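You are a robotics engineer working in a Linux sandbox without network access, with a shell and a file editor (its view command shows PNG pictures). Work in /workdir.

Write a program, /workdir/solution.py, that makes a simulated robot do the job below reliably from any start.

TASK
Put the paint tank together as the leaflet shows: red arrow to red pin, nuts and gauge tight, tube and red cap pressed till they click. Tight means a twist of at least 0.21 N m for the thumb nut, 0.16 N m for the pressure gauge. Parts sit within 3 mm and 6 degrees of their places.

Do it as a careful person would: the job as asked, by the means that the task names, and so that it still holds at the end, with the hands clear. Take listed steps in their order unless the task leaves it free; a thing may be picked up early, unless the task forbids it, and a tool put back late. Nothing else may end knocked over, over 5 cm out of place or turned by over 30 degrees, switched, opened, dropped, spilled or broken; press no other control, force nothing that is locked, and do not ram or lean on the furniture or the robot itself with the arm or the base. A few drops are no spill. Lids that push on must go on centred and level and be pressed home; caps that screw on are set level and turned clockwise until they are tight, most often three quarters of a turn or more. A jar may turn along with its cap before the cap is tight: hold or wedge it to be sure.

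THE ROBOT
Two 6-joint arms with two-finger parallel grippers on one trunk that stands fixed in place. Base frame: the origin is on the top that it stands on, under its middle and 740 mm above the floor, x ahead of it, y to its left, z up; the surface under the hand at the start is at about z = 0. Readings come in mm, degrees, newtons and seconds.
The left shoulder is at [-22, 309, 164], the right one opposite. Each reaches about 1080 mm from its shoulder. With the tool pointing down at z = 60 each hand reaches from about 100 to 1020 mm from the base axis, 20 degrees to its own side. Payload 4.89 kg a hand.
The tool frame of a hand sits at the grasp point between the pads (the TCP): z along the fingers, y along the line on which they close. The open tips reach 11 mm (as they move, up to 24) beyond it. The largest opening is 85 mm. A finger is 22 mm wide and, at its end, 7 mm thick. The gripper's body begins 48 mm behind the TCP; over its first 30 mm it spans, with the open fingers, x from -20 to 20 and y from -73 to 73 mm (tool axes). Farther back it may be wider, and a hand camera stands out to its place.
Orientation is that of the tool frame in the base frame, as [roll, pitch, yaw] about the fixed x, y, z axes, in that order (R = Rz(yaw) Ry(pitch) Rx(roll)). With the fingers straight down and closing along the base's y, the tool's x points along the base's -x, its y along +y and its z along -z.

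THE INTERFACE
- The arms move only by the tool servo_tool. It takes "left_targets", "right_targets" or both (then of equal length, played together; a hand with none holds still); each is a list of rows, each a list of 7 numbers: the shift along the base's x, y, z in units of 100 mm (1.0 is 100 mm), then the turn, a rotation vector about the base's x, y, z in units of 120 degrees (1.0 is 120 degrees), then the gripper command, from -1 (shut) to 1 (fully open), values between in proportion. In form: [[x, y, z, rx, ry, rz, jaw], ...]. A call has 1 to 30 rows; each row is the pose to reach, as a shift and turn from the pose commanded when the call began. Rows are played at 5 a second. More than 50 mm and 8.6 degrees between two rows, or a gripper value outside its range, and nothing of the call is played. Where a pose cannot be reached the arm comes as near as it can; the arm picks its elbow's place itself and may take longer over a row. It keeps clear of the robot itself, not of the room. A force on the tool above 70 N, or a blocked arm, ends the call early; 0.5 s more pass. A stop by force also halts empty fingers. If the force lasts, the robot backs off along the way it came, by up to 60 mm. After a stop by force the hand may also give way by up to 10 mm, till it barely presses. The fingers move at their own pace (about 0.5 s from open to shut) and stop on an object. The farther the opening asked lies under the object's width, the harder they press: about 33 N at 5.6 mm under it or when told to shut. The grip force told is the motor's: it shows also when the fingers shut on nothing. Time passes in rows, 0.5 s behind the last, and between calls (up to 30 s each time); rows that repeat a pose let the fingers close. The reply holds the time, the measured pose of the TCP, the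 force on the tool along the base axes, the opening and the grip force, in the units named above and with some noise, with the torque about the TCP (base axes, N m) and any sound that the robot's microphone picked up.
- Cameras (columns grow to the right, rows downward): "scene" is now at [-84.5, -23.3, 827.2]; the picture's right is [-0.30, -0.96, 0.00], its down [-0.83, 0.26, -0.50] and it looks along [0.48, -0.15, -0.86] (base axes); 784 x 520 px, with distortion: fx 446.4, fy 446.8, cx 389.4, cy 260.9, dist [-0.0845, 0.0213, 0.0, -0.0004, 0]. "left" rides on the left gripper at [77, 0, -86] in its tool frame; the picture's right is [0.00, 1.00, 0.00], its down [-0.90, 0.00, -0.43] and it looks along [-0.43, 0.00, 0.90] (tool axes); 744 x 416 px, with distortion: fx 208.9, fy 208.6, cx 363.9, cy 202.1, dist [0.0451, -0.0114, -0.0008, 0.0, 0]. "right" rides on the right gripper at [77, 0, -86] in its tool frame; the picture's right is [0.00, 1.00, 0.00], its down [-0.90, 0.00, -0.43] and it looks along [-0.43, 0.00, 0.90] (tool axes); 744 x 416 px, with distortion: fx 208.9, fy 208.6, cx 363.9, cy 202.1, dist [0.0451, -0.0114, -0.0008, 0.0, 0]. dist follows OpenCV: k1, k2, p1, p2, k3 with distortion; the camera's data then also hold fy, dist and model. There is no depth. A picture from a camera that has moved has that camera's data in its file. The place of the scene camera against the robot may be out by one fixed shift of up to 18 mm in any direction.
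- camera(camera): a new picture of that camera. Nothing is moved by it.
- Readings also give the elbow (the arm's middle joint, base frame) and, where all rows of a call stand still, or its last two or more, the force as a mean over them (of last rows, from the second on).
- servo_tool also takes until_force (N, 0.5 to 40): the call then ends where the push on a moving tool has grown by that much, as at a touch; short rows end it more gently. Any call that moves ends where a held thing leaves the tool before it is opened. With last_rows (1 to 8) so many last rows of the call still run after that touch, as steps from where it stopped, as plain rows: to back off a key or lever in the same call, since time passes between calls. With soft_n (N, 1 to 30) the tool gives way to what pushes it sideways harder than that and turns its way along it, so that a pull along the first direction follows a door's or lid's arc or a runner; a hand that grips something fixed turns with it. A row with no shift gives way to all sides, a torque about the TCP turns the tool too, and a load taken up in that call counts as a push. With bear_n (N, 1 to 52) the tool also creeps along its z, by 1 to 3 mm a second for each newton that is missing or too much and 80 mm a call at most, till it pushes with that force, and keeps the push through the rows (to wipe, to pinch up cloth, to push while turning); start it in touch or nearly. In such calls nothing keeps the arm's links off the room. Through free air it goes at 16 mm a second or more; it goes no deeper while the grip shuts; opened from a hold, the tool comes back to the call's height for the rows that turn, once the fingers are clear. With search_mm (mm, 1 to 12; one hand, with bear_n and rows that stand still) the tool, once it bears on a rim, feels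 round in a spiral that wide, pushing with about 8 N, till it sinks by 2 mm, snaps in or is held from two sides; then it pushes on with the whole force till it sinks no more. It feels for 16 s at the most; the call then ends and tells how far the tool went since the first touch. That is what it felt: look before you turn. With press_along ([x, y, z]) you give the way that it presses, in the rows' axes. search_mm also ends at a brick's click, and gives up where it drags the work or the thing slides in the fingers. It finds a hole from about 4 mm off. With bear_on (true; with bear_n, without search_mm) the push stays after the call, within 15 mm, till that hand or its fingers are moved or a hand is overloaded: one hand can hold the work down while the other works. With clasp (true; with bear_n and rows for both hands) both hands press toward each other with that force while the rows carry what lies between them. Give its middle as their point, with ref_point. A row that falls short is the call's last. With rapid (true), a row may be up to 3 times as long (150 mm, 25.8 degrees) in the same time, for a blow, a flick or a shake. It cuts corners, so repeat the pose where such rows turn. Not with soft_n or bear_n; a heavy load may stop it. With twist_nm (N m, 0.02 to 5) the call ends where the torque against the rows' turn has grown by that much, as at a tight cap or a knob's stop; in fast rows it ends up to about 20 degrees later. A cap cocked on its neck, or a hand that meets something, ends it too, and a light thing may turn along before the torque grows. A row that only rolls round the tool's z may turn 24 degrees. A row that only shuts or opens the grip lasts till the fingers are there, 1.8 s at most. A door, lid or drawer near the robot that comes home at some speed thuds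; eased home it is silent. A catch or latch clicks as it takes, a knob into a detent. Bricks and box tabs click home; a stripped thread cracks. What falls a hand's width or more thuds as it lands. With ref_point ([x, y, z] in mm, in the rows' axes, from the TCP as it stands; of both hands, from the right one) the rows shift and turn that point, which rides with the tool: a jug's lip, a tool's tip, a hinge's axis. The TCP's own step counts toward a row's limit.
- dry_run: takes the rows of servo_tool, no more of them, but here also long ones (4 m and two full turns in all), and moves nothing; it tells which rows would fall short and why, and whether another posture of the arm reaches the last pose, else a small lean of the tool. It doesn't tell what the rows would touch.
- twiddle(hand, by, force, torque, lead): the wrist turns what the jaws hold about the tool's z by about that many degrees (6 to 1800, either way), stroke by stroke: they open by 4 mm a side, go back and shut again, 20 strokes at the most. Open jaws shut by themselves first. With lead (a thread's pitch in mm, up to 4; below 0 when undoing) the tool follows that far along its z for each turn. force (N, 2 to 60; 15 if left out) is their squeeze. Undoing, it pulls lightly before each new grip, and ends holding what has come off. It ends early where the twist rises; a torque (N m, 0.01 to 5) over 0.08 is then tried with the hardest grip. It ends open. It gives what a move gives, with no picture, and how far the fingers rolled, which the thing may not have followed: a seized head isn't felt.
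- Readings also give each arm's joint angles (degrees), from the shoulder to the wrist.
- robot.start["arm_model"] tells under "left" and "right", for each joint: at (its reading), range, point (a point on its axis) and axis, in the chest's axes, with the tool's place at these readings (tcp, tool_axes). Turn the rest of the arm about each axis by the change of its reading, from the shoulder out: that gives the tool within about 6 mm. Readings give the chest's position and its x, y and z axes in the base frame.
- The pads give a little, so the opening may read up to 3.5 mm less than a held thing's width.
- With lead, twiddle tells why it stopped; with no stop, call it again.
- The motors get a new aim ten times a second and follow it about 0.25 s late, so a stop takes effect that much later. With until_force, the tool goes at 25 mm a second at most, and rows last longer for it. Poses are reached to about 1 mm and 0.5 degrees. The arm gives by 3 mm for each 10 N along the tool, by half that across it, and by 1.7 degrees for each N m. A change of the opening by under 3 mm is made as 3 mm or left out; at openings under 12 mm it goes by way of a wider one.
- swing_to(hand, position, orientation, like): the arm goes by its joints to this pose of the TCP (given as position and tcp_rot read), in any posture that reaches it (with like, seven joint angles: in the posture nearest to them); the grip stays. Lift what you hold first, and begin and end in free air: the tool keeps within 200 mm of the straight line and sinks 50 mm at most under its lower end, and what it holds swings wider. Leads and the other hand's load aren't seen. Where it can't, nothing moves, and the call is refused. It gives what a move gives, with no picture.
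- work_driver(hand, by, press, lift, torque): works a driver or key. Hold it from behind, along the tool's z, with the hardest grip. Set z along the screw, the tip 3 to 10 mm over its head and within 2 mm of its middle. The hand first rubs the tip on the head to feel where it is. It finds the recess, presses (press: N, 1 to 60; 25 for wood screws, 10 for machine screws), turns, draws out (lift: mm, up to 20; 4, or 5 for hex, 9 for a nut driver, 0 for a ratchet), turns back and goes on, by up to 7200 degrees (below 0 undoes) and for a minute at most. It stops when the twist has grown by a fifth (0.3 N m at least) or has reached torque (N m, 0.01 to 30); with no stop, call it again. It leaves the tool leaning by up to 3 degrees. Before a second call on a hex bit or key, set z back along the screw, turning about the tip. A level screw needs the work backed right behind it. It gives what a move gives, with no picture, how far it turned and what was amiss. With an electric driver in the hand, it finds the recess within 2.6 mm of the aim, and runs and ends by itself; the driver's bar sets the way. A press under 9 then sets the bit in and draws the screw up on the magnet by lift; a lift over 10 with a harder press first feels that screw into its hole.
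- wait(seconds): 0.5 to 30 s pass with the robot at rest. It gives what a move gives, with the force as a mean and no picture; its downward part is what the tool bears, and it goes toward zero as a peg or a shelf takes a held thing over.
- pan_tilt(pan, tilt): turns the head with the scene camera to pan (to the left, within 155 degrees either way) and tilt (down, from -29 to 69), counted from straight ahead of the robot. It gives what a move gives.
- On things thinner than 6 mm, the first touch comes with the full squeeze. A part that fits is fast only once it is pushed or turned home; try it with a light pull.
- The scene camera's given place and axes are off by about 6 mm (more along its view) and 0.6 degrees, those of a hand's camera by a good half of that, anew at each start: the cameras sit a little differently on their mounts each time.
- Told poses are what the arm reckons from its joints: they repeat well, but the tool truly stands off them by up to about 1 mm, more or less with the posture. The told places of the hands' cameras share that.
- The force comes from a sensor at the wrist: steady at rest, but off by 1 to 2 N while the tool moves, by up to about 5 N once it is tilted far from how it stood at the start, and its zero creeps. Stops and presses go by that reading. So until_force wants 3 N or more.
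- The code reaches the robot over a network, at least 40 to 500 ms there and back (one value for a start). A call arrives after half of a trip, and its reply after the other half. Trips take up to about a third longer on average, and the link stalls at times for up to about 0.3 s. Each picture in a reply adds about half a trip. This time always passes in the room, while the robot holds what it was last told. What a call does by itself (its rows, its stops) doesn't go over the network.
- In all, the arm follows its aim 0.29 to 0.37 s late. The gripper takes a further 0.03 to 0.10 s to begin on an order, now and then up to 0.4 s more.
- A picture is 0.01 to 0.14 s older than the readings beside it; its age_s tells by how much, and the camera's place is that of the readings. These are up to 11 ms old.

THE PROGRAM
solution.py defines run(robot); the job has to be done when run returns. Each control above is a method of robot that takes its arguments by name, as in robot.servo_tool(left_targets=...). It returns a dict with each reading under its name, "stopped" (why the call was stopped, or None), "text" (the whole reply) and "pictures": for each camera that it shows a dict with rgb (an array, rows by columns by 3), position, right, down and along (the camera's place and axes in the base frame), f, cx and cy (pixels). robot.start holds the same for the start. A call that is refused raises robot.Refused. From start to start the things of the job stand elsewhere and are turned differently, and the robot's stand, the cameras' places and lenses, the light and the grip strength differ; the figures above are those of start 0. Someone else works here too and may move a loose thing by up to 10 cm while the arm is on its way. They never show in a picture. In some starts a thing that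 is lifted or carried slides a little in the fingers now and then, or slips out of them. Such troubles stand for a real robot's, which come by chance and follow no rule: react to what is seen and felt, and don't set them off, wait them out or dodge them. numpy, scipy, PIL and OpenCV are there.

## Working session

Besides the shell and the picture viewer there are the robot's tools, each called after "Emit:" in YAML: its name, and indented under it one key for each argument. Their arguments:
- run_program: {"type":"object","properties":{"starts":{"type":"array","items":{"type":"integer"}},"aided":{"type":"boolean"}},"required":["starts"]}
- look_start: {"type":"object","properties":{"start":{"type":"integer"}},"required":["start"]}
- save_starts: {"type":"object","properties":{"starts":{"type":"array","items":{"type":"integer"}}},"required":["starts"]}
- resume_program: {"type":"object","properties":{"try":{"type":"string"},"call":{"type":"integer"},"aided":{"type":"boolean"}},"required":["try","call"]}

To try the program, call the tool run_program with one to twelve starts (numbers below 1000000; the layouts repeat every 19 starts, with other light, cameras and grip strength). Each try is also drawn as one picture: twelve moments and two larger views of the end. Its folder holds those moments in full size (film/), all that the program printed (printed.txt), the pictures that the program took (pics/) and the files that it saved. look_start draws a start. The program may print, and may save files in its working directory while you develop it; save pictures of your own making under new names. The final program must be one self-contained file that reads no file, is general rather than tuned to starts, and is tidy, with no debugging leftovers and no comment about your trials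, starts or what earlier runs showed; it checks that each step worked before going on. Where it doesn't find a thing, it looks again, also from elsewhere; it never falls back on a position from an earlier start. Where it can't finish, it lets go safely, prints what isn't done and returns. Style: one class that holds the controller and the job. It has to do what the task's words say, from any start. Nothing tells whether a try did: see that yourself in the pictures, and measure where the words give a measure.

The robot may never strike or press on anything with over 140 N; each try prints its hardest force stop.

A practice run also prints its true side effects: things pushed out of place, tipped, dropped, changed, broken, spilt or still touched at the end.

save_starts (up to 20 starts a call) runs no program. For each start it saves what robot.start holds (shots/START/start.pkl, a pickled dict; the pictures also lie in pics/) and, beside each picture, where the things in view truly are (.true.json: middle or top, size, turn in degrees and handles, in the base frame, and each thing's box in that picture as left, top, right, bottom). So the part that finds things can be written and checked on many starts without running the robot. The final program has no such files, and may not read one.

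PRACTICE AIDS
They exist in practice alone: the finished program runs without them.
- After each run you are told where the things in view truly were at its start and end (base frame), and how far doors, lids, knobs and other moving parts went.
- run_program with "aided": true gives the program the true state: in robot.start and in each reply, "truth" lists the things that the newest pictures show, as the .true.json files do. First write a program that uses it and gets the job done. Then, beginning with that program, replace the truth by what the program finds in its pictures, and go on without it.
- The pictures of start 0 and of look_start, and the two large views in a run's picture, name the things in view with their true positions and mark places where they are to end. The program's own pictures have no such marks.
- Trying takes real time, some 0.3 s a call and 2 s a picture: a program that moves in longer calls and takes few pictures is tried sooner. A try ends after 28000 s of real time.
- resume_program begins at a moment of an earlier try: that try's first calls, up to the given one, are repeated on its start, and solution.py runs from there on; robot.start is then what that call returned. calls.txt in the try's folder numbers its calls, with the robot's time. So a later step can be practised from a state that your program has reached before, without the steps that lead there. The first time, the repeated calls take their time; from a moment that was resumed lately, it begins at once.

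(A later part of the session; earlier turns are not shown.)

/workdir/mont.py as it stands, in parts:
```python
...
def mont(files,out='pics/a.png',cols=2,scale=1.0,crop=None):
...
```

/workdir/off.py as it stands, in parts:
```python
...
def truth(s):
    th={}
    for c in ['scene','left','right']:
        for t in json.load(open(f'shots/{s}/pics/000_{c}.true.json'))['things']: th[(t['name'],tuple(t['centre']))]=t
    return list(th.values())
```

```bash
cd /workdir; cat src/1_motion.py; cat src/2_view.py; cat src/9_run.py
```

```text
class PaintTankJob:
    """The controller for both arms and the job that it does."""

    def __init__(self, robot):
        self.robot = robot
        self.reply = robot.start
        chest = np.array(robot.start["chest position"], float)
        self.base = {h: chest + robot.start["arm_model"][h]["point"][0] for h in HANDS}
        self.opening = {h: OPEN for h in HANDS}
        self.mount = {h: np.zeros(6) for h in HANDS}
        self.load = {h: None for h in HANDS}
        self.loose = []
        self.tank = None
        self.leaflet = None
        self.wall = None
        self.done = []

    # ------------------------------------------------------------------ readings and moves

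    def call(self, control, **arguments):
        self.reply = getattr(self.robot, control)(**arguments)
        return self.reply

    def pose(self, hand):
        angles = self.reply[f"{hand}_tcp_rot"]
        return (np.array(self.reply[f"{hand}_position"], float),
                Rotation.from_euler("xyz", angles, degrees=True).as_matrix())

    def posture(self, hand):
        return np.delete(np.array(self.reply[f"{hand}_joint angles"], float), 2)

    def width(self, hand):
        return self.reply[f"{hand}_grip_width"]

    def force(self, hand):
        return np.array(self.reply[f"{hand}_ft_force"], float)

    def play(self, hand, shifts, turns, **options):
        """Plays rows of shifts and turns in one call; true if the call ran to its end."""
        jaw = np.full((len(shifts), 1), 2 * self.opening[hand] / OPEN - 1)
        rows = np.hstack([np.asarray(shifts) / 100.0, np.asarray(turns) / 120.0, jaw])
        self.call("servo_tool", **{f"{hand}_targets": rows.tolist()}, **options)
        return not self.reply["stopped"]

    def shift(self, hand, by, turn=(0, 0, 0), step=30.0, **options):
        """Moves the tool along a straight line; true if nothing stopped it."""
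        count = max(1, int(np.ceil(max(np.linalg.norm(by) / step, np.linalg.norm(turn) / 8))))
        for first in range(0, count, 30):
            share = np.arange(1, min(30, count - first) + 1)[:, None] / count
            if not self.play(hand, share * by, share * turn, **options):
                return False
        return True

    def move(self, hand, point, axes=None, **options):
        """Moves the tool straight to a pose; true if nothing stopped it."""
        here, now = self.pose(hand)
        turn = np.zeros(3) if axes is None else turn_between(now, axes)
        return self.shift(hand, point - here, turn, **options)

    def set_fingers(self, hand, opening):
        self.opening[hand] = float(min(opening, OPEN))
        self.shift(hand, np.zeros(3))

    def travel(self, hand, point, axes):
        """Takes the tool to a pose on a path that keeps the arm and its load clear."""
        path = self.plan_path(hand, self.solve(hand, point[None], axes[None])[0])
        points, frames = self.skeleton(hand, path)[-2:]
        kept = [0]
        for i in range(1, len(path) - 1):
            if (np.linalg.norm(points[i + 1] - points[kept[-1]]) > 46
                    or np.linalg.norm(turn_between(frames[kept[-1]], frames[i + 1])) > 8):
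                kept.append(i)
        kept.append(len(path) - 1)
        for first in range(0, len(kept) - 1, 21):
            start, rows = kept[first], kept[first + 1:first + 22]
            if not self.play(hand, points[rows] - points[start],
                             turn_between(frames[start], frames[rows])):
                raise RuntimeError(f"the {hand} arm was stopped: {self.reply['stopped']}")
        here, now = self.pose(hand)
        if np.linalg.norm(here - point) > 8 or np.linalg.norm(turn_between(now, axes)) > 4:
            raise RuntimeError(f"the {hand} arm fell short of its pose")

    # ------------------------------------------------------------------ the arm's geometry

    def solve(self, hand, points, axes):
        """The joint angles for tool poses; NaN where a pose is out of reach."""
        mirror = np.array([1.0, -1.0 if hand == "left" else 1.0, 1.0])
        x, z = axes[:, :, 0] * mirror, axes[:, :, 2] * mirror
        wrist = (points - self.base[hand]) * mirror - HAND * z
        with np.errstate(invalid="ignore"):
            swing = (np.arctan2(wrist[:, 1], wrist[:, 0])
                     - np.arcsin(WRIST_OFFSET / np.hypot(wrist[:, 0], wrist[:, 1])))
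            out, side = polar(1, np.degrees(swing)), polar(1, np.degrees(swing) + 90)
            dip = np.arctan2(-(z * out).sum(1), -z[:, 2])
            reach = (wrist * out).sum(1) - WRIST * np.cos(dip)
            rise = wrist[:, 2] + WRIST * np.sin(dip)
            elbow = np.arccos((reach ** 2 + rise ** 2 - UPPER_ARM ** 2 - FOREARM ** 2)
                              / (2 * UPPER_ARM * FOREARM))
            shoulder = np.arctan2(reach, rise) - np.arctan2(
                FOREARM * np.sin(elbow), UPPER_ARM + FOREARM * np.cos(elbow))
            back = np.sin(dip)[:, None] * UP - np.cos(dip)[:, None] * out
            roll = np.arctan2((np.cross(back, x) * z).sum(1), (back * x).sum(1))
            joints = np.degrees(np.stack([swing, shoulder, elbow, shoulder + elbow - dip,
                                          np.arccos((z * side).sum(1)), roll], 1))
            joints[~((joints >= JOINT_LOW) & (joints <= JOINT_HIGH)).all(1)] = np.nan
        return joints

    def skeleton(self, hand, joints):
        """For postures: the corners of the arm from its foot outward, then the tool poses."""
        swing, shoulder, elbow, bend, tilt, roll = np.radians(joints).T[:, :, None]
        out, side = polar(1, joints[:, 0]), polar(1, joints[:, 0] + 90)
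        dip = shoulder + elbow - bend
        upper = UPPER_ARM * (np.sin(shoulder) * out + np.cos(shoulder) * UP)
        fore = FOREARM * (np.sin(shoulder + elbow) * out + np.cos(shoulder + elbow) * UP)
        link = np.cos(dip) * out - np.sin(dip) * UP
        z = np.cos(tilt) * side - np.sin(tilt) * (np.cos(dip) * UP + np.sin(dip) * out)
        x = -np.cos(roll) * link - np.sin(roll) * np.cross(z, link)
        wrist = upper + fore + WRIST_OFFSET * side
        corners = np.stack([
            0 * out - 110 * UP, 0 * out, (SHOULDER_OFFSET + 10) * side,
            (SHOULDER_OFFSET + 10) * side + upper, ELBOW_OFFSET * side + upper,
            ELBOW_OFFSET * side + upper + fore, wrist, wrist + WRIST * link,
            wrist + WRIST * link + 100 * z, wrist + WRIST * link + HAND * z], 1)
        mirror = np.array([1.0, -1.0 if hand == "left" else 1.0, 1.0])
        corners, x, z = corners * mirror + self.base[hand], x * mirror, z * mirror
        return corners[:, :-1], corners[:, -1], np.stack([x, np.cross(z, x), z], 2)

    @staticmethod
    def arm_balls(corners):
        """Balls that fill the links: their centres, radii and the link of each."""
        links = ((66, 2), (62, 2), (56, 8), (60, 3), (46, 8), (56, 3), (50, 3), (48, 3))
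        centres, radii, owners = [], [], []
        for i, (radius, count) in enumerate(links):
            for share in np.arange(count) / (count - (i == len(links) - 1)):
                centres.append(corners[:, i] + share * (corners[:, i + 1] - corners[:, i]))
                radii.append(radius)
                owners.append(i)
        return np.stack(centres, 1), np.array(radii, float), np.array(owners)

    @staticmethod
    def tool_balls(opening):
        """Balls that fill the gripper and its camera, as x, y, z, radius in the tool frame."""
        tip, half = tip_reach(opening), opening / 2
        balls = [(0, 0, -112, 44), (0, 0, -84, 42), (50, 0, -116, 22), (82, 0, -97, 32)]
        for s in (-1, 1):
            balls += [(x, s * (half + 4), tip - z, 6) for x in (-6, 6) for z in (6, 17)]
            balls += [(0, s * (half + 7), tip - 30, 13), (0, s * (half + 12), tip - 46, 17),
                      (0, s * (34 + 0.26 * opening), -44, 20), (0, s * 48, -72, 24)]
        return np.array(balls, float)

    def obstacles(self, ignore):
        """The things on the table as upright cylinders: x, y, radius, foot, top."""
        rows = [(0.0, 0.0, 60.0, 0.0, 200.0)]
        for thing in [self.tank] + self.loose:
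            if thing is not None and thing is not ignore:
                for radius, angle, *size in thing.bulk:
                    rows.append((*(thing.place + polar(radius, thing.yaw + angle))[:2], *size))
        return np.array(rows)

    def clearance(self, hand, joints, opening=None, ignore=None, load=None):
        """For postures: the room left round the arm, the gripper and a load, less reserves."""
        room = np.full(len(joints), -999.0)
        valid = ~np.isnan(joints).any(1)
        if not valid.any():
            return room
        corners, points, frames = self.skeleton(hand, joints[valid])
        arm, arm_radii, owners = self.arm_balls(corners)
        tool = self.tool_balls(max(self.width(hand), self.opening[hand])
                               if opening is None else opening)
        finger = np.zeros(len(tool), bool) if load is None else np.zeros(len(tool) + len(load), bool)
        finger[:len(tool)] = tool[:, 3] < 10
        tool = tool if load is None else np.vstack([tool, load])
        held = points[:, None] + np.einsum("nij,kj->nki", frames, tool[:, :3])
        moving = owners >= 2
        centres = np.concatenate([arm[:, moving], held], 1)
        radii = np.r_[arm_radii[moving] + 12, tool[:, 3] + np.where(tool[:, 3] > 15, 5, 1.5)]
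        x, y, z = centres.transpose(2, 0, 1)
        gaps = [np.where(np.r_[np.zeros(moving.sum(), bool), finger], 99.0, z)]
        if self.wall is not None:
            gaps.append(y - self.wall)
        if self.leaflet is not None:
            gaps.append(self.leaflet_gap(centres))
        for cx, cy, radius, foot, top in self.obstacles(ignore):
            gaps.append(self.box_gap(np.hypot(x - cx, y - cy) - radius,
                                     np.maximum(foot - z, z - top)))
        gaps.append(np.hypot(x + 0.08 * z, y) - 45)
        least = (np.min(gaps, 0) - radii).min(1)

        other = HANDS[1 - HANDS.index(hand)]
        far_corners, far_point, far_frame = self.skeleton(other, self.posture(other)[None])
        far, far_radii, _ = self.arm_balls(far_corners)
        far_tool = self.tool_balls(OPEN)
        far = np.vstack([far[0], far_point + far_tool[:, :3] @ far_frame[0].T])
        for centre, radius in zip(far, np.r_[far_radii, far_tool[:, 3]]):
            gap = np.linalg.norm(centres - centre, axis=2) - radii - radius - 15
            least = np.minimum(least, gap.min(1))
        outer = np.r_[owners[moving] >= 6, np.ones(len(tool), bool)]
        gripper = np.r_[np.zeros(moving.sum(), bool), np.ones(len(tool), bool)]
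        for i in np.flatnonzero(owners <= 4):
            mine = gripper if owners[i] == 4 else outer
            gap = np.linalg.norm(centres[:, mine] - arm[:, i, None], axis=2) - radii[mine]
            least = np.minimum(least, gap.min(1) - arm_radii[i] - 4)
        room[valid] = least
        return room

    @staticmethod
    def box_gap(a, b):
        """The distance from a body that is bounded by two faces at right angles."""
        return np.hypot(np.maximum(a, 0), np.maximum(b, 0)) + np.minimum(np.maximum(a, b), 0)

    def leaflet_gap(self, points):
        """The distance from the leaflet's stand and from the wall behind it."""
        local = (points - self.leaflet.place) @ spin("z", self.leaflet.yaw)
        depth, across, height = np.moveaxis(local, -1, 0)
        slope = np.arctan2(LEAFLET_HEIGHT, LEAFLET_DEPTH)
        face = np.maximum(height * np.cos(slope) - depth * np.sin(slope), height - LEAFLET_HEIGHT)
        stand = self.box_gap(face, np.abs(across) - LEAFLET_WIDTH / 2) - 5
        return np.minimum(stand, self.leaflet.place[0] + BACK_WALL - points[..., 0])

    def plan_path(self, hand, goal):
        """Postures from the present one to a goal: straight, or by way of higher poses."""
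        start = self.posture(hand)
        if np.isnan(goal).any():
            raise RuntimeError(f"a pose is out of the {hand} arm's reach")

        def room(joints):
            return self.clearance(hand, joints, load=self.load[hand])

        def line(a, b, step):
            return np.linspace(a, b, int(np.abs(b - a).max() / step) + 2)

        ends = np.array([start, goal])
        floor = np.minimum(room(ends), 8.0) - 0.5
        _, points, frames = self.skeleton(hand, ends)

        def clear(stops):
            path = np.vstack([line(a, b, 2.5) for a, b in zip(stops, stops[1:])])
            away = np.linalg.norm(self.skeleton(hand, path)[1][:, None] - points, axis=2)
            needed = np.minimum((floor + 0.1 * np.maximum(away - 15, 0)).min(1), 8.0)
            return (room(path) >= needed).all()

        def raised(end):
            ways = [UP * h for h in (40, 90, 150, 220)]
            ways += [UP * h - frames[end][:, 2] * d for d, h in ((70, 0), (70, 70), (150, 60))]
            found = self.solve(hand, points[end] + np.array(ways), np.array([frames[end]] * len(ways)))
            return [[]] + [[q] for q in found if not np.isnan(q).any()]

        def length(stops):
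            return sum(np.abs((b - a) * [2, 2, 2, 1, 1, 1]).max() + 3
                       for a, b in zip(stops, stops[1:]))

        routes = [[start, *a, *b, goal] for a in raised(0) for b in raised(1)]
        chance = np.random.default_rng(0)
        for _ in range(4):
            for stops in sorted(routes, key=length):
                if clear(stops):
                    return np.vstack([line(a, b, 0.4) for a, b in zip(stops, stops[1:])])
            firsts = [a for a in raised(0) if not a or clear([start, *a])]
            lasts = [b for b in raised(1) if not b or clear([*b, goal])]
            middles = start + chance.uniform(0, 1, (400, 6)) * (goal - start)
            middles = np.clip(middles + chance.normal(0, 18, (400, 6)), JOINT_LOW, JOINT_HIGH)
            routes = [[start, *firsts[chance.integers(len(firsts))], q,
                       *lasts[chance.integers(len(lasts))], goal]
                      for q in middles[room(middles) > 20][:80]]
        raise RuntimeError(f"no clear path for the {hand} arm")

    # ------------------------------------------------------------------ pictures

    def look(self, hand):
        """A picture from a hand's camera once the arm has come to rest."""
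        self.call("wait", seconds=0.5)
        return self.view(hand, self.robot.camera(camera=hand)["pictures"][hand])

    def view(self, camera, picture):
        """A picture with its camera's data and a mask of what the robot doesn't hide."""
        axes = np.array([picture["right"], picture["down"], picture["along"]]).T
        rgb = cv2.GaussianBlur(picture["rgb"].astype(np.float32), (0, 0), 0.6)
        red, green, blue = np.log(rgb + 8).transpose(2, 0, 1)
        view = SimpleNamespace(
            camera=camera, origin=np.array(picture["position"], float),
            axes=Rotation.from_matrix(axes).as_matrix(), bend=np.array(picture["dist"], float),
            focal=np.array([picture["f"], picture["fy"]]),
            middle=np.array([picture["cx"], picture["cy"]]),
            light=np.log(rgb.mean(2) + 8), red=red - green, warm=green - blue)
        view.free = self.unhidden(view)
        return view

    def stand(self, view):
        """Where a camera truly stood: its told pose, corrected for how it sits on its mount."""
        mount = self.mount.get(view.camera, np.zeros(6))
        return (view.origin + view.axes @ mount[:3],
                view.axes @ Rotation.from_rotvec(mount[3:], degrees=True).as_matrix())

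    def project(self, view, points):
        """The pixels of points; far outside the picture for those that the lens can't see."""
        origin, axes = self.stand(view)
        local = (points - origin) @ axes
        depth = np.maximum(local[..., 2], 1e-3)
        x, y = local[..., 0] / depth, local[..., 1] / depth
        k1, k2, p1, p2, k3 = view.bend
        r2 = np.minimum(x * x + y * y, 4.5)
        scale = 1 + r2 * (k1 + r2 * (k2 + r2 * k3))
        bent = np.stack([x * scale + 2 * p1 * x * y + p2 * (r2 + 2 * x * x),
                         y * scale + 2 * p2 * x * y + p1 * (r2 + 2 * y * y)], -1)
        return np.clip(bent * view.focal + view.middle, -5000, 5000)

    def unhidden(self, view):
        """The pixels that show neither the camera's own gripper nor an arm."""
        free = np.ones(view.light.shape, np.uint8)
        origin, axes = self.stand(view)
        corner = np.array([(x, y, z) for x in (0, 1) for y in (0, 1) for z in (0, 1)], float)
        globe = np.vstack([polar(np.cos(t), np.arange(0, 360, 30), np.sin(t))
                           for t in np.radians([-70, -35, 0, 35, 70])])
        bodies = []
        for hand in HANDS:
            point, frame = self.pose(hand)
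            centres, radii, owners = self.arm_balls(self.skeleton(hand, self.posture(hand)[None])[0])
            shown = owners < (5 if hand == view.camera else 9)
            bodies += [c + r * globe for c, r in zip(centres[0, shown], radii[shown])]
            if hand != view.camera:
                bodies += [point + frame @ ball[:3] + (ball[3] + 3) * globe
                           for ball in self.tool_balls(self.width(hand))]
                continue
            half, tip = self.width(hand) / 2, tip_reach(self.width(hand))
            pad = (-12, half - 1, tip - 42) + corner * (24, 13, 43)
            knuckle = np.vstack([(-16, half - 1, tip - 40) + corner * (32, 26, 8),
                                 (-21, 8, -70) + corner * (42, 62, 14)])
            body = (-30, -38, -75) + corner * (60, 76, 28)
            bodies += [point + (part * (1, s, 1)) @ frame.T
                       for part in (pad, knuckle, body) for s in (-1, 1)]
        for body in bodies:
            ahead = body[(body - origin) @ axes[:, 2] > 5]
            if len(ahead) > 2:
                hull = cv2.convexHull(self.project(view, ahead).astype(np.int32))
                cv2.fillConvexPoly(free, hull, 0)
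        free[[0, 1, -2, -1]] = 0
        free[:, [0, 1, -2, -1]] = 0
        return free

    @staticmethod
    def sample(image, pixels):
        """An image's values at pixels of any array shape; 0 outside it."""
        return map_coordinates(image, [pixels[..., 1], pixels[..., 0]], order=1, output=float)

def run(robot): pass
```

```bash
cd /workdir; cat lib.py; cat dev.py; cat off.py; cat mont.py; cat fit0.py; ls shots/0 shots/0/pics; ls runs
```

```text
import numpy as np
from scipy.spatial.transform import Rotation as Rot, Slerp
DOWN=np.diag([-1.,1,-1])
def rz(a): return Rot.from_euler('z',a,degrees=True).as_matrix()
def ry(a): return Rot.from_euler('y',a,degrees=True).as_matrix()
def rx(a): return Rot.from_euler('x',a,degrees=True).as_matrix()
def tool(yaw,lean=0): return rz(yaw)@ry(-lean)@DOWN
class Bot:
    def __init__(s,robot):
        s.robot=robot; s.r=robot.start; s.jaw={h:(-1. if s.r[h+'_grip_force']>5 else min(1.,s.r[h+'_grip_width']/42.5-1)) for h in ('left','right')}
    def call(s,name,**k):
        s.r=getattr(s.robot,name)(**k); return s.r
    def pose(s,h):
        return np.array(s.r[h+'_position'],float),Rot.from_euler('xyz',s.r[h+'_tcp_rot'],degrees=True).as_matrix()
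    def show(s,h,tag=''):
        r=s.r; print(tag,'t',r['time_s'],r[h+'_position'],r[h+'_tcp_rot'],'F',r[h+'_ft_force'],'T',r[h+'_wrist_torque'],'w',r[h+'_grip_width'],r[h+'_grip_force'],[l[:260] for l in r['text'].split('\n') if not l.startswith(('left_','right_','left joints','right joints','chest','head','time_s','stopped in row'))])
    def shift(s,h,d,rv=(0,0,0),w=None,step=40,astep=8,hold=0,**k):
        if w is not None: s.jaw[h]=w/42.5-1
        d=np.array(d,float); rv=np.array(rv,float)
        n=max(1,int(np.ceil(max(np.linalg.norm(d)/step,np.linalg.norm(rv)/astep))))
        done=0
        while done<n:
            m=min(30-hold,n-done)
            rows=[[*map(float,d*i/n/100),*map(float,rv*i/n/120),float(s.jaw[h])] for i in range(1,m+1)]
            done+=m
            if done==n: rows+=[rows[-1]]*hold
            s.call('servo_tool',**{h+'_targets':rows},**k)
            if s.r['stopped']: print('STOP',s.r['stopped'][:200].replace('the commanded pose now lies on the row\'s line, as far along as the tool got','')); break
        return s.r
    def go(s,h,p,R=None,**k):
        p0,R0=s.pose(h)
        rv=np.zeros(3) if R is None else Rot.from_matrix(R@R0.T).as_rotvec(degrees=True)
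        return s.shift(h,np.array(p)-p0,rv,**k)
    def swing(s,h,p,R,**k):
        return s.call('swing_to',hand=h,position=list(map(float,p)),orientation=list(map(float,Rot.from_matrix(R).as_euler('xyz',degrees=True))),**k)
    def grip(s,h,w): return s.shift(h,(0,0,0),w=w)
    def pic(s,h):
        s.call('wait',seconds=.5); return s.robot.camera(camera=h)
    def truth(s,*names,cam='scene'):
        r=s.robot.camera(camera=cam)
        for t in r.get('truth',{}).get('things',[]) if isinstance(r.get('truth'),dict) else r.get('truth',[]):
            if any(n in t['name'] for n in names): print('   TRUE',*[v for k,v in t.items() if k not in('box','size')]); s.last=np.array(t['centre'])
import json, numpy as np, cv2, glob
from PIL import Image
from scipy.optimize import least_squares
from scipy.spatial.transform import Rotation as Rot
class Cam:
    def __init__(s,f):
        d=json.load(open(f.replace('.png','.json'))); s.d=d; s.f=f
        s.rgb=np.array(Image.open(f).convert('RGB'))
        s.p=np.array(d['position']); M=np.array([d['right'],d['down'],d['along']]).T
        s.R=Rot.from_matrix(M).as_matrix()
        s.K=np.array([[d['f'],0,d['cx']],[0,d['fy'],d['cy']],[0,0,1]]); s.D=np.array(d['dist'],float)
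    def pose(s,c):
        if c is None: return s.p,s.R
        return s.p+s.R@c[:3], s.R@Rot.from_rotvec(np.radians(c[3:6])).as_matrix()
    def proj(s,P,c=None):
        p,R=s.pose(c); X=(np.atleast_2d(P)-p)@R
        return cv2.projectPoints(X.astype(float),np.zeros(3),np.zeros(3),s.K,s.D)[0][:,0]
    def plane(s,uv,z,c=None):
        p,R=s.pose(c)
        n=cv2.undistortPoints(np.array(uv,float).reshape(-1,1,2),s.K,s.D)[:,0]
        d=np.c_[n,np.ones(len(n))]@R.T
        return p+d*((z-p[2])/d[:,2])[:,None]
import pickle, json, numpy as np, cv2
from types import SimpleNamespace as NS
from PIL import Image
import core
from core import *
def job(s):
    d=pickle.load(open(f'shots/{s}/start.pkl','rb')); return PaintTankJob(NS(start=d,Refused=Exception))
def truth(s):
    th={}
    for c in ['scene','left','right']:
        for t in json.load(open(f'shots/{s}/pics/000_{c}.true.json'))['things']: th[(t['name'],tuple(t['centre']))]=t
    return list(th.values())
import sys,glob
from PIL import Image, ImageDraw
def mont(files,out='pics/a.png',cols=2,scale=1.0,crop=None):
    ims=[Image.open(f).convert('RGB') for f in files]
    if crop: ims=[i.crop(crop) for i in ims]
    ims=[i.resize((int(i.width*scale),int(i.height*scale)),Image.LANCZOS) for i in ims]
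    w=max(i.width for i in ims);h=max(i.height for i in ims)
    W=Image.new('RGB',(w*min(cols,len(ims)),h*((len(ims)+cols-1)//cols)))
    for k,i in enumerate(ims):
        ImageDraw.Draw(i).text((3,3),files[k].split('/')[-1],fill=(0,255,0))
        W.paste(i,((k%cols)*w,(k//cols)*h))
    W.save(out)
if __name__=='__main__':
    mont(sys.argv[4:],sys.argv[1],int(sys.argv[2]),float(sys.argv[3]))
from dev import *
from scipy.ndimage import map_coordinates, gaussian_filter
def circ(c,r,n=90):
    a=np.linspace(0,2*np.pi,n,endpoint=False); return np.c_[c[0]+r*np.cos(a),c[1]+r*np.sin(a),np.full(n,c[2])]
def edges(cam,P,cal,rng,sign):
    g=gaussian_filter(np.log(cam.rgb.astype(float).mean(2)+10),.6)
    uv=cam.proj(P,cal); t=np.roll(uv,-1,0)-np.roll(uv,1,0); n=np.c_[t[:,1],-t[:,0]]; n/=np.linalg.norm(n,axis=1)[:,None]
    n*=np.sign(((uv-uv.mean(0))*n).sum())
    s=np.arange(-rng,rng+.01,.25); Q=uv[:,None]+s[None,:,None]*n[:,None]
    v=map_coordinates(g,[Q[...,1],Q[...,0]],order=3,mode='nearest'); d=np.gradient(v,axis=1)*4
    d=np.abs(d) if sign==0 else d*sign
    k=d.argmax(1); ok=(k>0)&(k<len(s)-1)&(d.max(1)>.025)&(uv[:,0]>3)&(uv[:,0]<740)&(uv[:,1]>3)&(uv[:,1]<232)
    k=np.clip(k,1,len(s)-2); i=np.arange(len(k)); a,b,c=d[i,k-1],d[i,k],d[i,k+1]
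    off=s[k]+.25*.5*(a-c)/np.minimum(a-2*b+c,-1e-9)
    return ok,uv+off[:,None]*n,n
def fit(C,model,x0,names,rngs=(4,3,2,1.5),prior=None):
    x=np.r_[np.zeros(6),x0]
    for rng in rngs:
        obs=[(cam,j,*edges(cam,P,x[:6],rng,sg)) for cam in C for j,(P,sg) in enumerate(model(x[6:]))]
        def res(x):
            M=model(x[6:]); r=[(((cam.proj(M[j][0],x[:6])-e)*n).sum(1))[ok] for cam,j,ok,e,n in obs]
            return np.concatenate(r+[x[:3]/3,x[3:6]/.3]+([prior(x[6:])] if prior else []))
        s=least_squares(res,x,loss='soft_l1',f_scale=.3); x=s.x
    print('cal',x[:6].round(2),'mad',np.median(abs(s.fun)).round(3)); print({k:float(round(v,2)) for k,v in zip(names,x[6:])}); return x
if __name__=='__main__':
    C=[Cam('runs/003_start0/pics/%03d_left.png'%n) for n in (4,8,12,16)]+[Cam('runs/004_start0/pics/038_left.png')][:0]
    def model(x):
        cx,cy,yaw,z,R,rh,rp,zb,rb,Rp,zp,rpo=x
        def at(r,a,z): return (cx+r*np.cos(np.radians(a+yaw)),cy+r*np.sin(np.radians(a+yaw)),z)
        return [(circ((cx,cy,z),92),0)]+[(circ(at(R,a,z),rh,20),1) for a in (45,135,225,315)]+[(circ(at(R,0,z),rp,20),1),(circ((cx,cy,zb),rb,20),1),(circ(at(Rp,90,zp),rpo,20),1)]
    fit(C,model,[416,101,5.1,7,77,4.6,4,27,4,46,28,5],'cx cy yaw z R rh rp zb rb Rp zp rpo'.split())
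    C=[Cam('runs/003_start0/pics/%03d_right.png'%n) for n in (21,24,28,32)]+[Cam('runs/004_start0/pics/030_right.png')]
    def model(x):
        cx,cy,z,zc,rc,zf=x
        return [(circ((cx,cy,z),92),0),(circ((cx,cy,zc),rc),1),(circ((cx,cy,zf),rc),-1)]
    x=fit(C,model,[328,-145,112,116,55,8],'cx cy z zc rc zf'.split(),rngs=(8,6,4,3,2,1.5))
    cal=x[:6]
    C=[Cam('runs/004_start0/pics/%03d_right.png'%n) for n in (30,33)]+[Cam('runs/003_start0/pics/000_right.png')]
    def model(x):
        cx,cy,ro,ri=x
        return [(circ((cx,cy,8),ro),1),(circ((cx,cy,8),ri),-1)]
    fit(C,model,[298,-346,70,58],'cx cy ro ri'.split())
shots/0:
pics
start.pkl

shots/0/pics:
000_left.json
000_left.png
000_left.true.json
000_right.json
000_right.png
000_right.true.json
000_scene.json
000_scene.png
000_scene.true.json
002_start0
003_start0
004_start0
005_start0
006_start0
007_start0
008_start0
009_start0
010_start0
011_start0
012_start0
013_start0
```

View /workdir/start0/pics/000_scene.png

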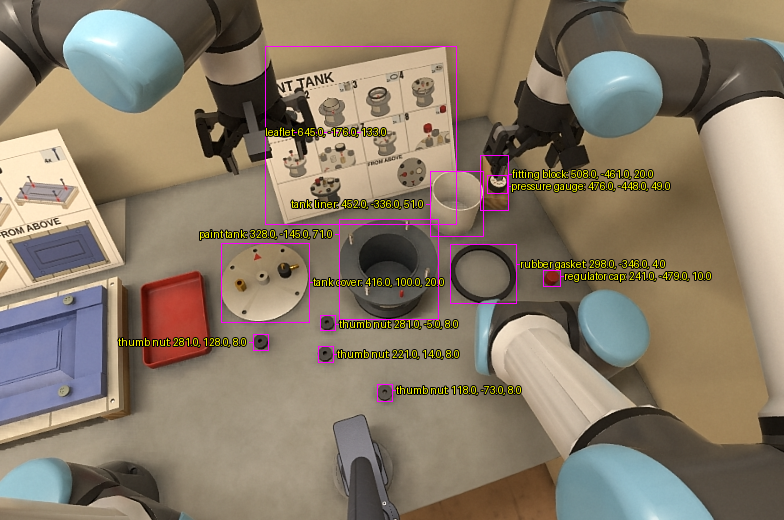

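```bash
cd /workdir; cat shots/3/pics/000_scene.true.json | head -c 5000; echo; python3 -c "
from mont import mont
mont(['shots/%d/pics/000_scene.png'%s for s in range(1,7)],'pics/a.png',2,1.0)
"
```

```text
{"time_s": 0.0, "things": [{"name": "tank liner", "centre": [460.0, -328.0, 51.0], "size": [107.0, 107.0, 102.0], "yaw": -91.0, "tilt": 0, "foot_top_z": [0.0, 102.0], "box": [425, 187, 472, 246]}, {"name": "rubber gasket", "centre": [275.0, -350.0, 4.0], "size": [140.0, 140.0, 8.0], "yaw": 105.0, "tilt": 0, "foot_top_z": [0.0, 8.0], "box": [450, 263, 511, 314]}, {"name": "tank cover", "centre": [433.0, 75.0, 20.0], "size": [184.0, 184.0, 40.0], "yaw": -90.0, "tilt": 0, "foot_top_z": [0.0, 40.0], "box": [249, 245, 327, 313]}, {"name": "thumb nut", "centre": [291.0, 131.0, 8.0], "size": [28.0, 27.0, 16.0], "yaw": -130.0, "tilt": 0, "foot_top_z": [0.0, 16.0], "box": [266, 330, 280, 344]}, {"name": "thumb nut", "centre": [181.0, -64.0, 8.0], "size": [28.0, 27.0, 16.0], "yaw": 135.0, "tilt": 0, "foot_top_z": [0.0, 16.0], "box": [366, 353, 380, 368]}, {"name": "thumb nut", "centre": [474.0, -103.0, 8.0], "size": [28.0, 27.0, 16.0], "yaw": 87.0, "tilt": 0, "foot_top_z": [0.0, 16.0], "box": [351, 239, 362, 249]}, {"name": "thumb nut", "centre": [197.0, 23.0, 8.0], "size": [28.0, 27.0, 16.0], "yaw": -8.0, "tilt": 0, "foot_top_z": [0.0, 16.0], "box": [324, 357, 337, 372]}, {"name": "pressure gauge", "centre": [493.0, -443.0, 49.0], "size": [42.0, 42.0, 37.0], "yaw": -117.0, "tilt": 0, "foot_top_z": [30.0, 67.0], "box": [476, 188, 493, 205]}, {"name": "pickup tube", "centre": [555.0, -474.0, 77.0], "size": [18.0, 18.0, 146.0], "yaw": -117.0, "tilt": 0, "foot_top_z": [4.0, 150.0]}, {"name": "regulator cap", "centre": [147.0, -118.0, 10.0], "size": [28.0, 28.0, 20.0], "yaw": -9.0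, "tilt": 0, "foot_top_z": [0.0, 20.0], "box": [396, 361, 409, 377]}, {"name": "leaflet", "centre": [644.0, -171.0, 133.0], "size": [420.0, 193.0, 265.0], "yaw": -88.0, "tilt": 0, "foot_top_z": [0.0, 265.0], "box": [264, 79, 451, 238]}, {"name": "paint tank", "centre": [328.0, -145.0, 71.0], "size": [184.0, 184.0, 141.0], "yaw": -90.0, "tilt": 0, "foot_top_z": [0.0, 141.0], "box": [346, 232, 434, 322]}, {"name": "fitting block", "centre": [524.0, -459.0, 20.0], "size": [56.0, 130.0, 40.0], "yaw": -117.0, "tilt": 0, "foot_top_z": [0.0, 40.0], "box": [469, 174, 496, 221]}]}
```

View /workdir/pics/a.png

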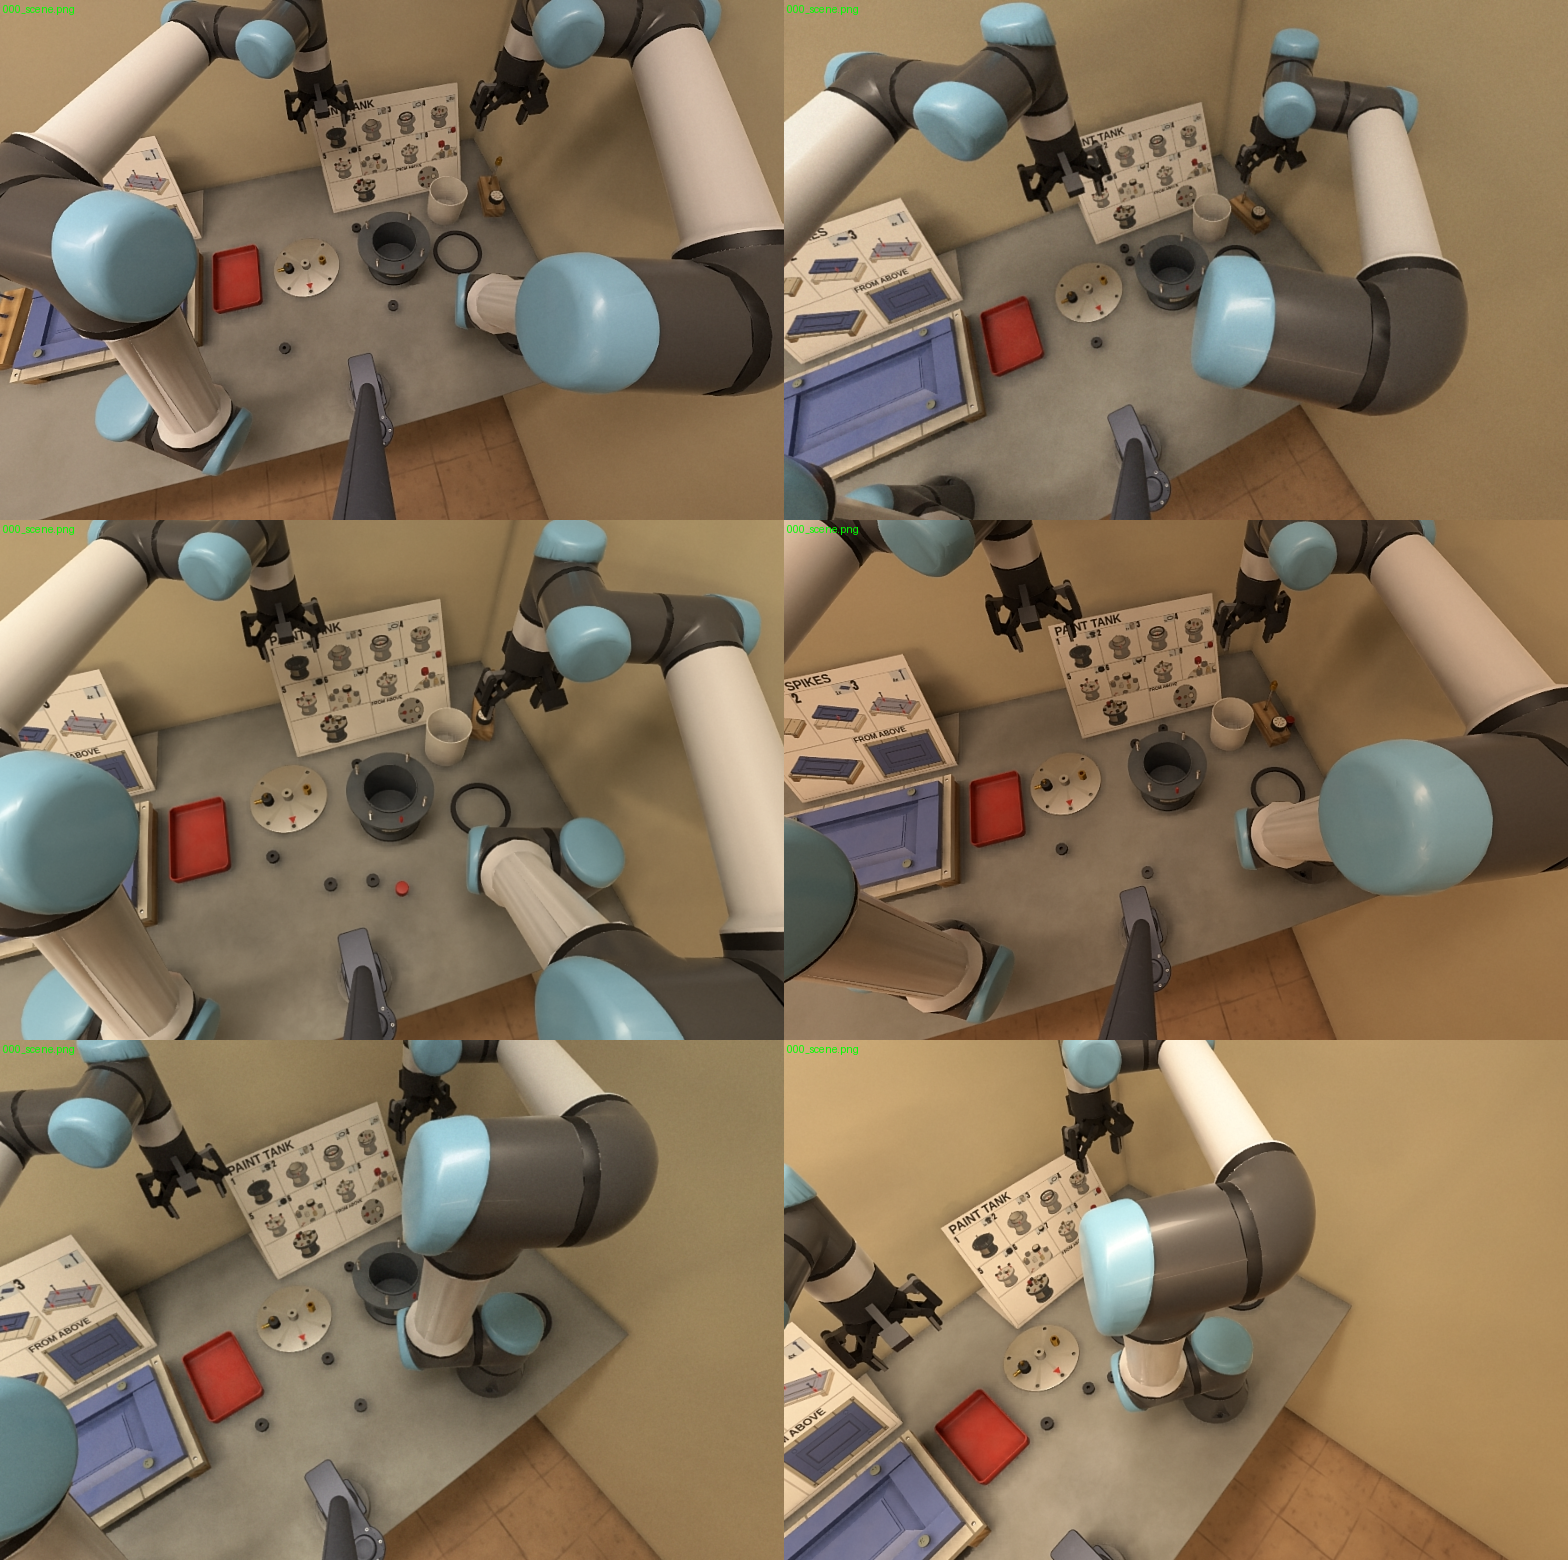

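```bash
cd /workdir; python3 -c "
from mont import mont
mont(['shots/%d/pics/000_%s.png'%(s,c) for s in (1,2,5,6) for c in ('left','right')],'pics/a.png',2,1.0)
import pickle
from off import *
for s in range(19):
    d=pickle.load(open(f'shots/{s}/start.pkl','rb'))
    T=truth(s)
    g=lambda n:[tuple(int(v) for v in t['centre'][:2]) for t in T if n in t['name']]
    print(s,'L',d['left_position'],d['left_tcp_rot'],'R',d['right_position'],d['right_tcp_rot'],d['head pan, tilt'])
    print('    tank',g('paint tank'),'lin',g('liner'),'gas',g('gasket'),'cov',g('cover'),'nuts',g('nut'),'gauge',g('gauge'),'tube',g('tube'),'cap',g('cap'),'leaf',g('leaflet'))
"
```

```text
0 L [388.3, 13.3, 372.9] [-180.0, 0.1, -179.9] R [309.7, -359.8, 318.9] [-179.9, 0.1, -179.9] [-17.2, 59.8]
    tank [(328, -145)] lin [(452, -336)] gas [(298, -346)] cov [(416, 100)] nuts [(118, -73), (221, 14), (281, 128), (281, -5)] gauge [(476, -448)] tube [(541, -475)] cap [(241, -479)] leaf [(645, -176)]
1 L [559.2, -34.8, 307.8] [180.0, -0.1, 180.0] R [403.9, -389.7, 370.8] [180.0, 0.0, -180.0] [-14.9, 61.6]
    tank [(328, -145)] lin [(458, -338)] gas [(313, -331)] cov [(373, 95)] nuts [(460, -67), (199, -110), (156, 178), (474, -175)] gauge [(433, -488)] tube [(501, -503)] cap [(121, -272)] leaf [(637, -216)]
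2 L [380.2, -76.0, 377.6] [-179.9, 0.0, 180.0] R [358.6, -493.1, 282.7] [-179.9, 0.0, -179.9] [-26.9, 56.8]
    tank [(328, -245)] lin [(455, -434)] gas [(303, -440)] cov [(415, -34)] nuts [(468, -225), (499, -174), (265, -3), (451, -171)] gauge [(407, -571)] tube [(476, -563)] cap [(152, -312)] leaf [(649, -316)]
3 L [560.9, -13.4, 317.4] [-180.0, 0.0, 180.0] R [310.6, -358.8, 316.8] [-180.0, 0.1, 180.0] [-16.3, 58.3]
    tank [(328, -145)] lin [(460, -328)] gas [(275, -350)] cov [(433, 75)] nuts [(291, 131), (181, -64), (474, -103), (197, 23)] gauge [(493, -443)] tube [(555, -474)] cap [(147, -118)] leaf [(644, -171)]
4 L [473.3, 39.8, 392.8] [180.0, 0.0, -179.8] R [441.2, -346.7, 327.2] [-180.0, 0.0, -180.0] [-16.4, 61.9]
    tank [(328, -145)] lin [(433, -350)] gas [(233, -414)] cov [(409, 109)] nuts [(471, -94), (499, -180), (121, -38), (229, 143)] gauge [(396, -476)] tube [(466, -472)] cap [(428, -538)] leaf [(638, -162)]
5 L [557.9, -57.8, 316.8] [180.0, 0.0, 180.0] R [501.8, -535.0, 297.0] [-180.0, 0.1, 180.0] [-35.2, 59.1]
    tank [(328, -345)] lin [(444, -519)] gas [(103, -569)] cov [(424, -117)] nuts [(148, -133), (230, 60), (280, -130), (469, -306)] gauge [(354, -637)] tube [(424, -645)] cap [(606, -640)] leaf [(642, -345)]
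6 L [386.3, -41.9, 349.7] [180.0, 0.0, 179.8] R [463.3, -526.3, 383.5] [-180.0, 0.1, -179.9] [-50.5, 52.6]
    tank [(328, -445)] lin [(394, -621)] gas [(182, -705)] cov [(436, -225)] nuts [(283, -240), (292, -124), (176, -347), (260, -296)] gauge [(380, -799)] tube [(450, -794)] cap [(621, -704)] leaf [(642, -445)]
7 L [388.8, -8.8, 364.3] [-180.0, 0.1, -179.9] R [502.2, -387.1, 328.0] [-179.9, -0.1, -180.0] [-22.4, 59.9]
    tank [(328, -145)] lin [(470, -317)] gas [(246, -377)] cov [(433, 75)] nuts [(160, 18), (278, 55), (511, -191), (233, -7)] gauge [(460, -459)] tube [(530, -458)] cap [(359, -430)] leaf [(645, -165)]
8 L [467.6, -83.0, 365.7] [180.0, 0.0, -179.9] R [306.1, -470.6, 292.4] [-179.9, 0.0, -179.9] [-37.3, 57.6]
    tank [(328, -345)] lin [(455, -535)] gas [(172, -647)] cov [(427, -113)] nuts [(204, -138), (222, -214), (158, -63), (286, -211)] gauge [(458, -636)] tube [(528, -641)] cap [(499, -401)] leaf [(642, -345)]
9 L [559.1, 45.0, 340.8] [180.0, 0.0, -179.9] R [381.3, -411.7, 285.9] [-180.0, 0.0, 180.0] [-21.6, 61.9]
    tank [(328, -145)] lin [(469, -317)] gas [(286, -345)] cov [(412, 89)] nuts [(140, 134), (501, -119), (188, 17), (117, 11)] gauge [(437, -434)] tube [(505, -452)] cap [(203, -484)] leaf [(642, -133)]
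10 L [473.4, 36.6, 389.4] [180.0, 0.0, -179.9] R [389.6, -403.8, 366.8] [-180.0, 0.0, 180.0] [-16.4, 61.5]
    tank [(328, -145)] lin [(461, -354)] gas [(235, -358)] cov [(361, 87)] nuts [(124, -124), (131, 46), (473, -235), (488, -98)] gauge [(447, -478)] tube [(517, -481)] cap [(185, -495)] leaf [(642, -145)]
11 L [468.5, -76.7, 379.1] [180.0, 0.0, -180.0] R [509.3, -545.3, 353.4] [180.0, 0.1, 180.0] [-33.9, 51.0]
    tank [(328, -445)] lin [(436, -618)] gas [(202, -688)] cov [(428, -230)] nuts [(492, -483), (195, -339), (82, -255), (302, -311)] gauge [(505, -765)] tube [(567, -733)] cap [(331, -751)] leaf [(645, -445)]
12 L [560.7, 8.4, 347.7] [180.0, 0.0, 180.0] R [423.0, -368.6, 316.6] [180.0, 0.0, 180.0] [-28.9, 59.2]
    tank [(328, -145)] lin [(460, -331)] gas [(234, -373)] cov [(433, 75)] nuts [(164, 125), (202, 7), (261, 112), (309, 123)] gauge [(459, -492)] tube [(527, -476)] cap [(323, -508)] leaf [(649, -119)]
13 L [384.2, -57.3, 330.5] [-180.0, 0.0, -179.9] R [404.6, -457.0, 366.9] [-179.9, 0.0, -179.9] [-33.6, 60.4]
    tank [(328, -345)] lin [(447, -539)] gas [(287, -530)] cov [(425, -128)] nuts [(201, -188), (77, -106), (192, -411), (257, -106)] gauge [(338, -686)] tube [(404, -664)] cap [] leaf [(645, -388)]
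14 L [560.9, -20.3, 305.5] [180.0, 0.1, 180.0] R [442.3, -567.9, 320.5] [179.9, 0.0, -179.9] [-39.4, 55.6]
    tank [(328, -345)] lin [(450, -529)] gas [(211, -571)] cov [(421, -109)] nuts [(159, -206), (488, -243), (193, -379), (170, -127)] gauge [(392, -664)] tube [(462, -656)] cap [(504, -389)] leaf [(641, -363)]
15 L [386.5, -41.0, 338.6] [180.0, 0.0, 180.0] R [495.8, -510.6, 383.4] [-179.9, 0.1, -179.9] [-50.8, 50.3]
    tank [(328, -445)] lin [(466, -648)] gas [(189, -640)] cov [(379, -203)] nuts [(454, -482), (132, -222), (202, -482), (176, -301)] gauge [(368, -776)] tube [(435, -795)] cap [(605, -786)] leaf [(644, -435)]
16 L [561.0, 0.9, 315.4] [-180.0, 0.0, -179.9] R [320.3, -350.2, 342.3] [-180.0, 0.1, -179.9] [-13.1, 61.3]
    tank [(328, -145)] lin [(454, -326)] gas [(213, -342)] cov [(411, 78)] nuts [(481, -145), (273, 88), (149, 150), (177, -134)] gauge [(406, -470)] tube [(476, -469)] cap [(632, -478)] leaf [(641, -178)]
17 L [387.9, 17.6, 377.1] [180.0, 0.0, 180.0] R [429.4, -360.7, 365.0] [180.0, 0.1, 179.9] [-13.1, 60.2]
    tank [(328, -145)] lin [(454, -323)] gas [(266, -333)] cov [(433, 75)] nuts [(247, 53), (306, 3), (171, 123), (271, 158)] gauge [(473, -452)] tube [(543, -445)] cap [(237, -455)] leaf [(642, -145)]
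18 L [467.5, 81.7, 385.5] [180.0, 0.0, -180.0] R [455.8, -326.4, 339.5] [179.9, 0.0, -179.9] [-10.3, 60.6]
    tank [(328, -145)] lin [(452, -330)] gas [(249, -361)] cov [(410, 71)] nuts [(487, -187), (136, 69), (150, -103), (245, 112)] gauge [(513, -437)] tube [(583, -438)] cap [(640, -500)] leaf [(633, -138)]
```

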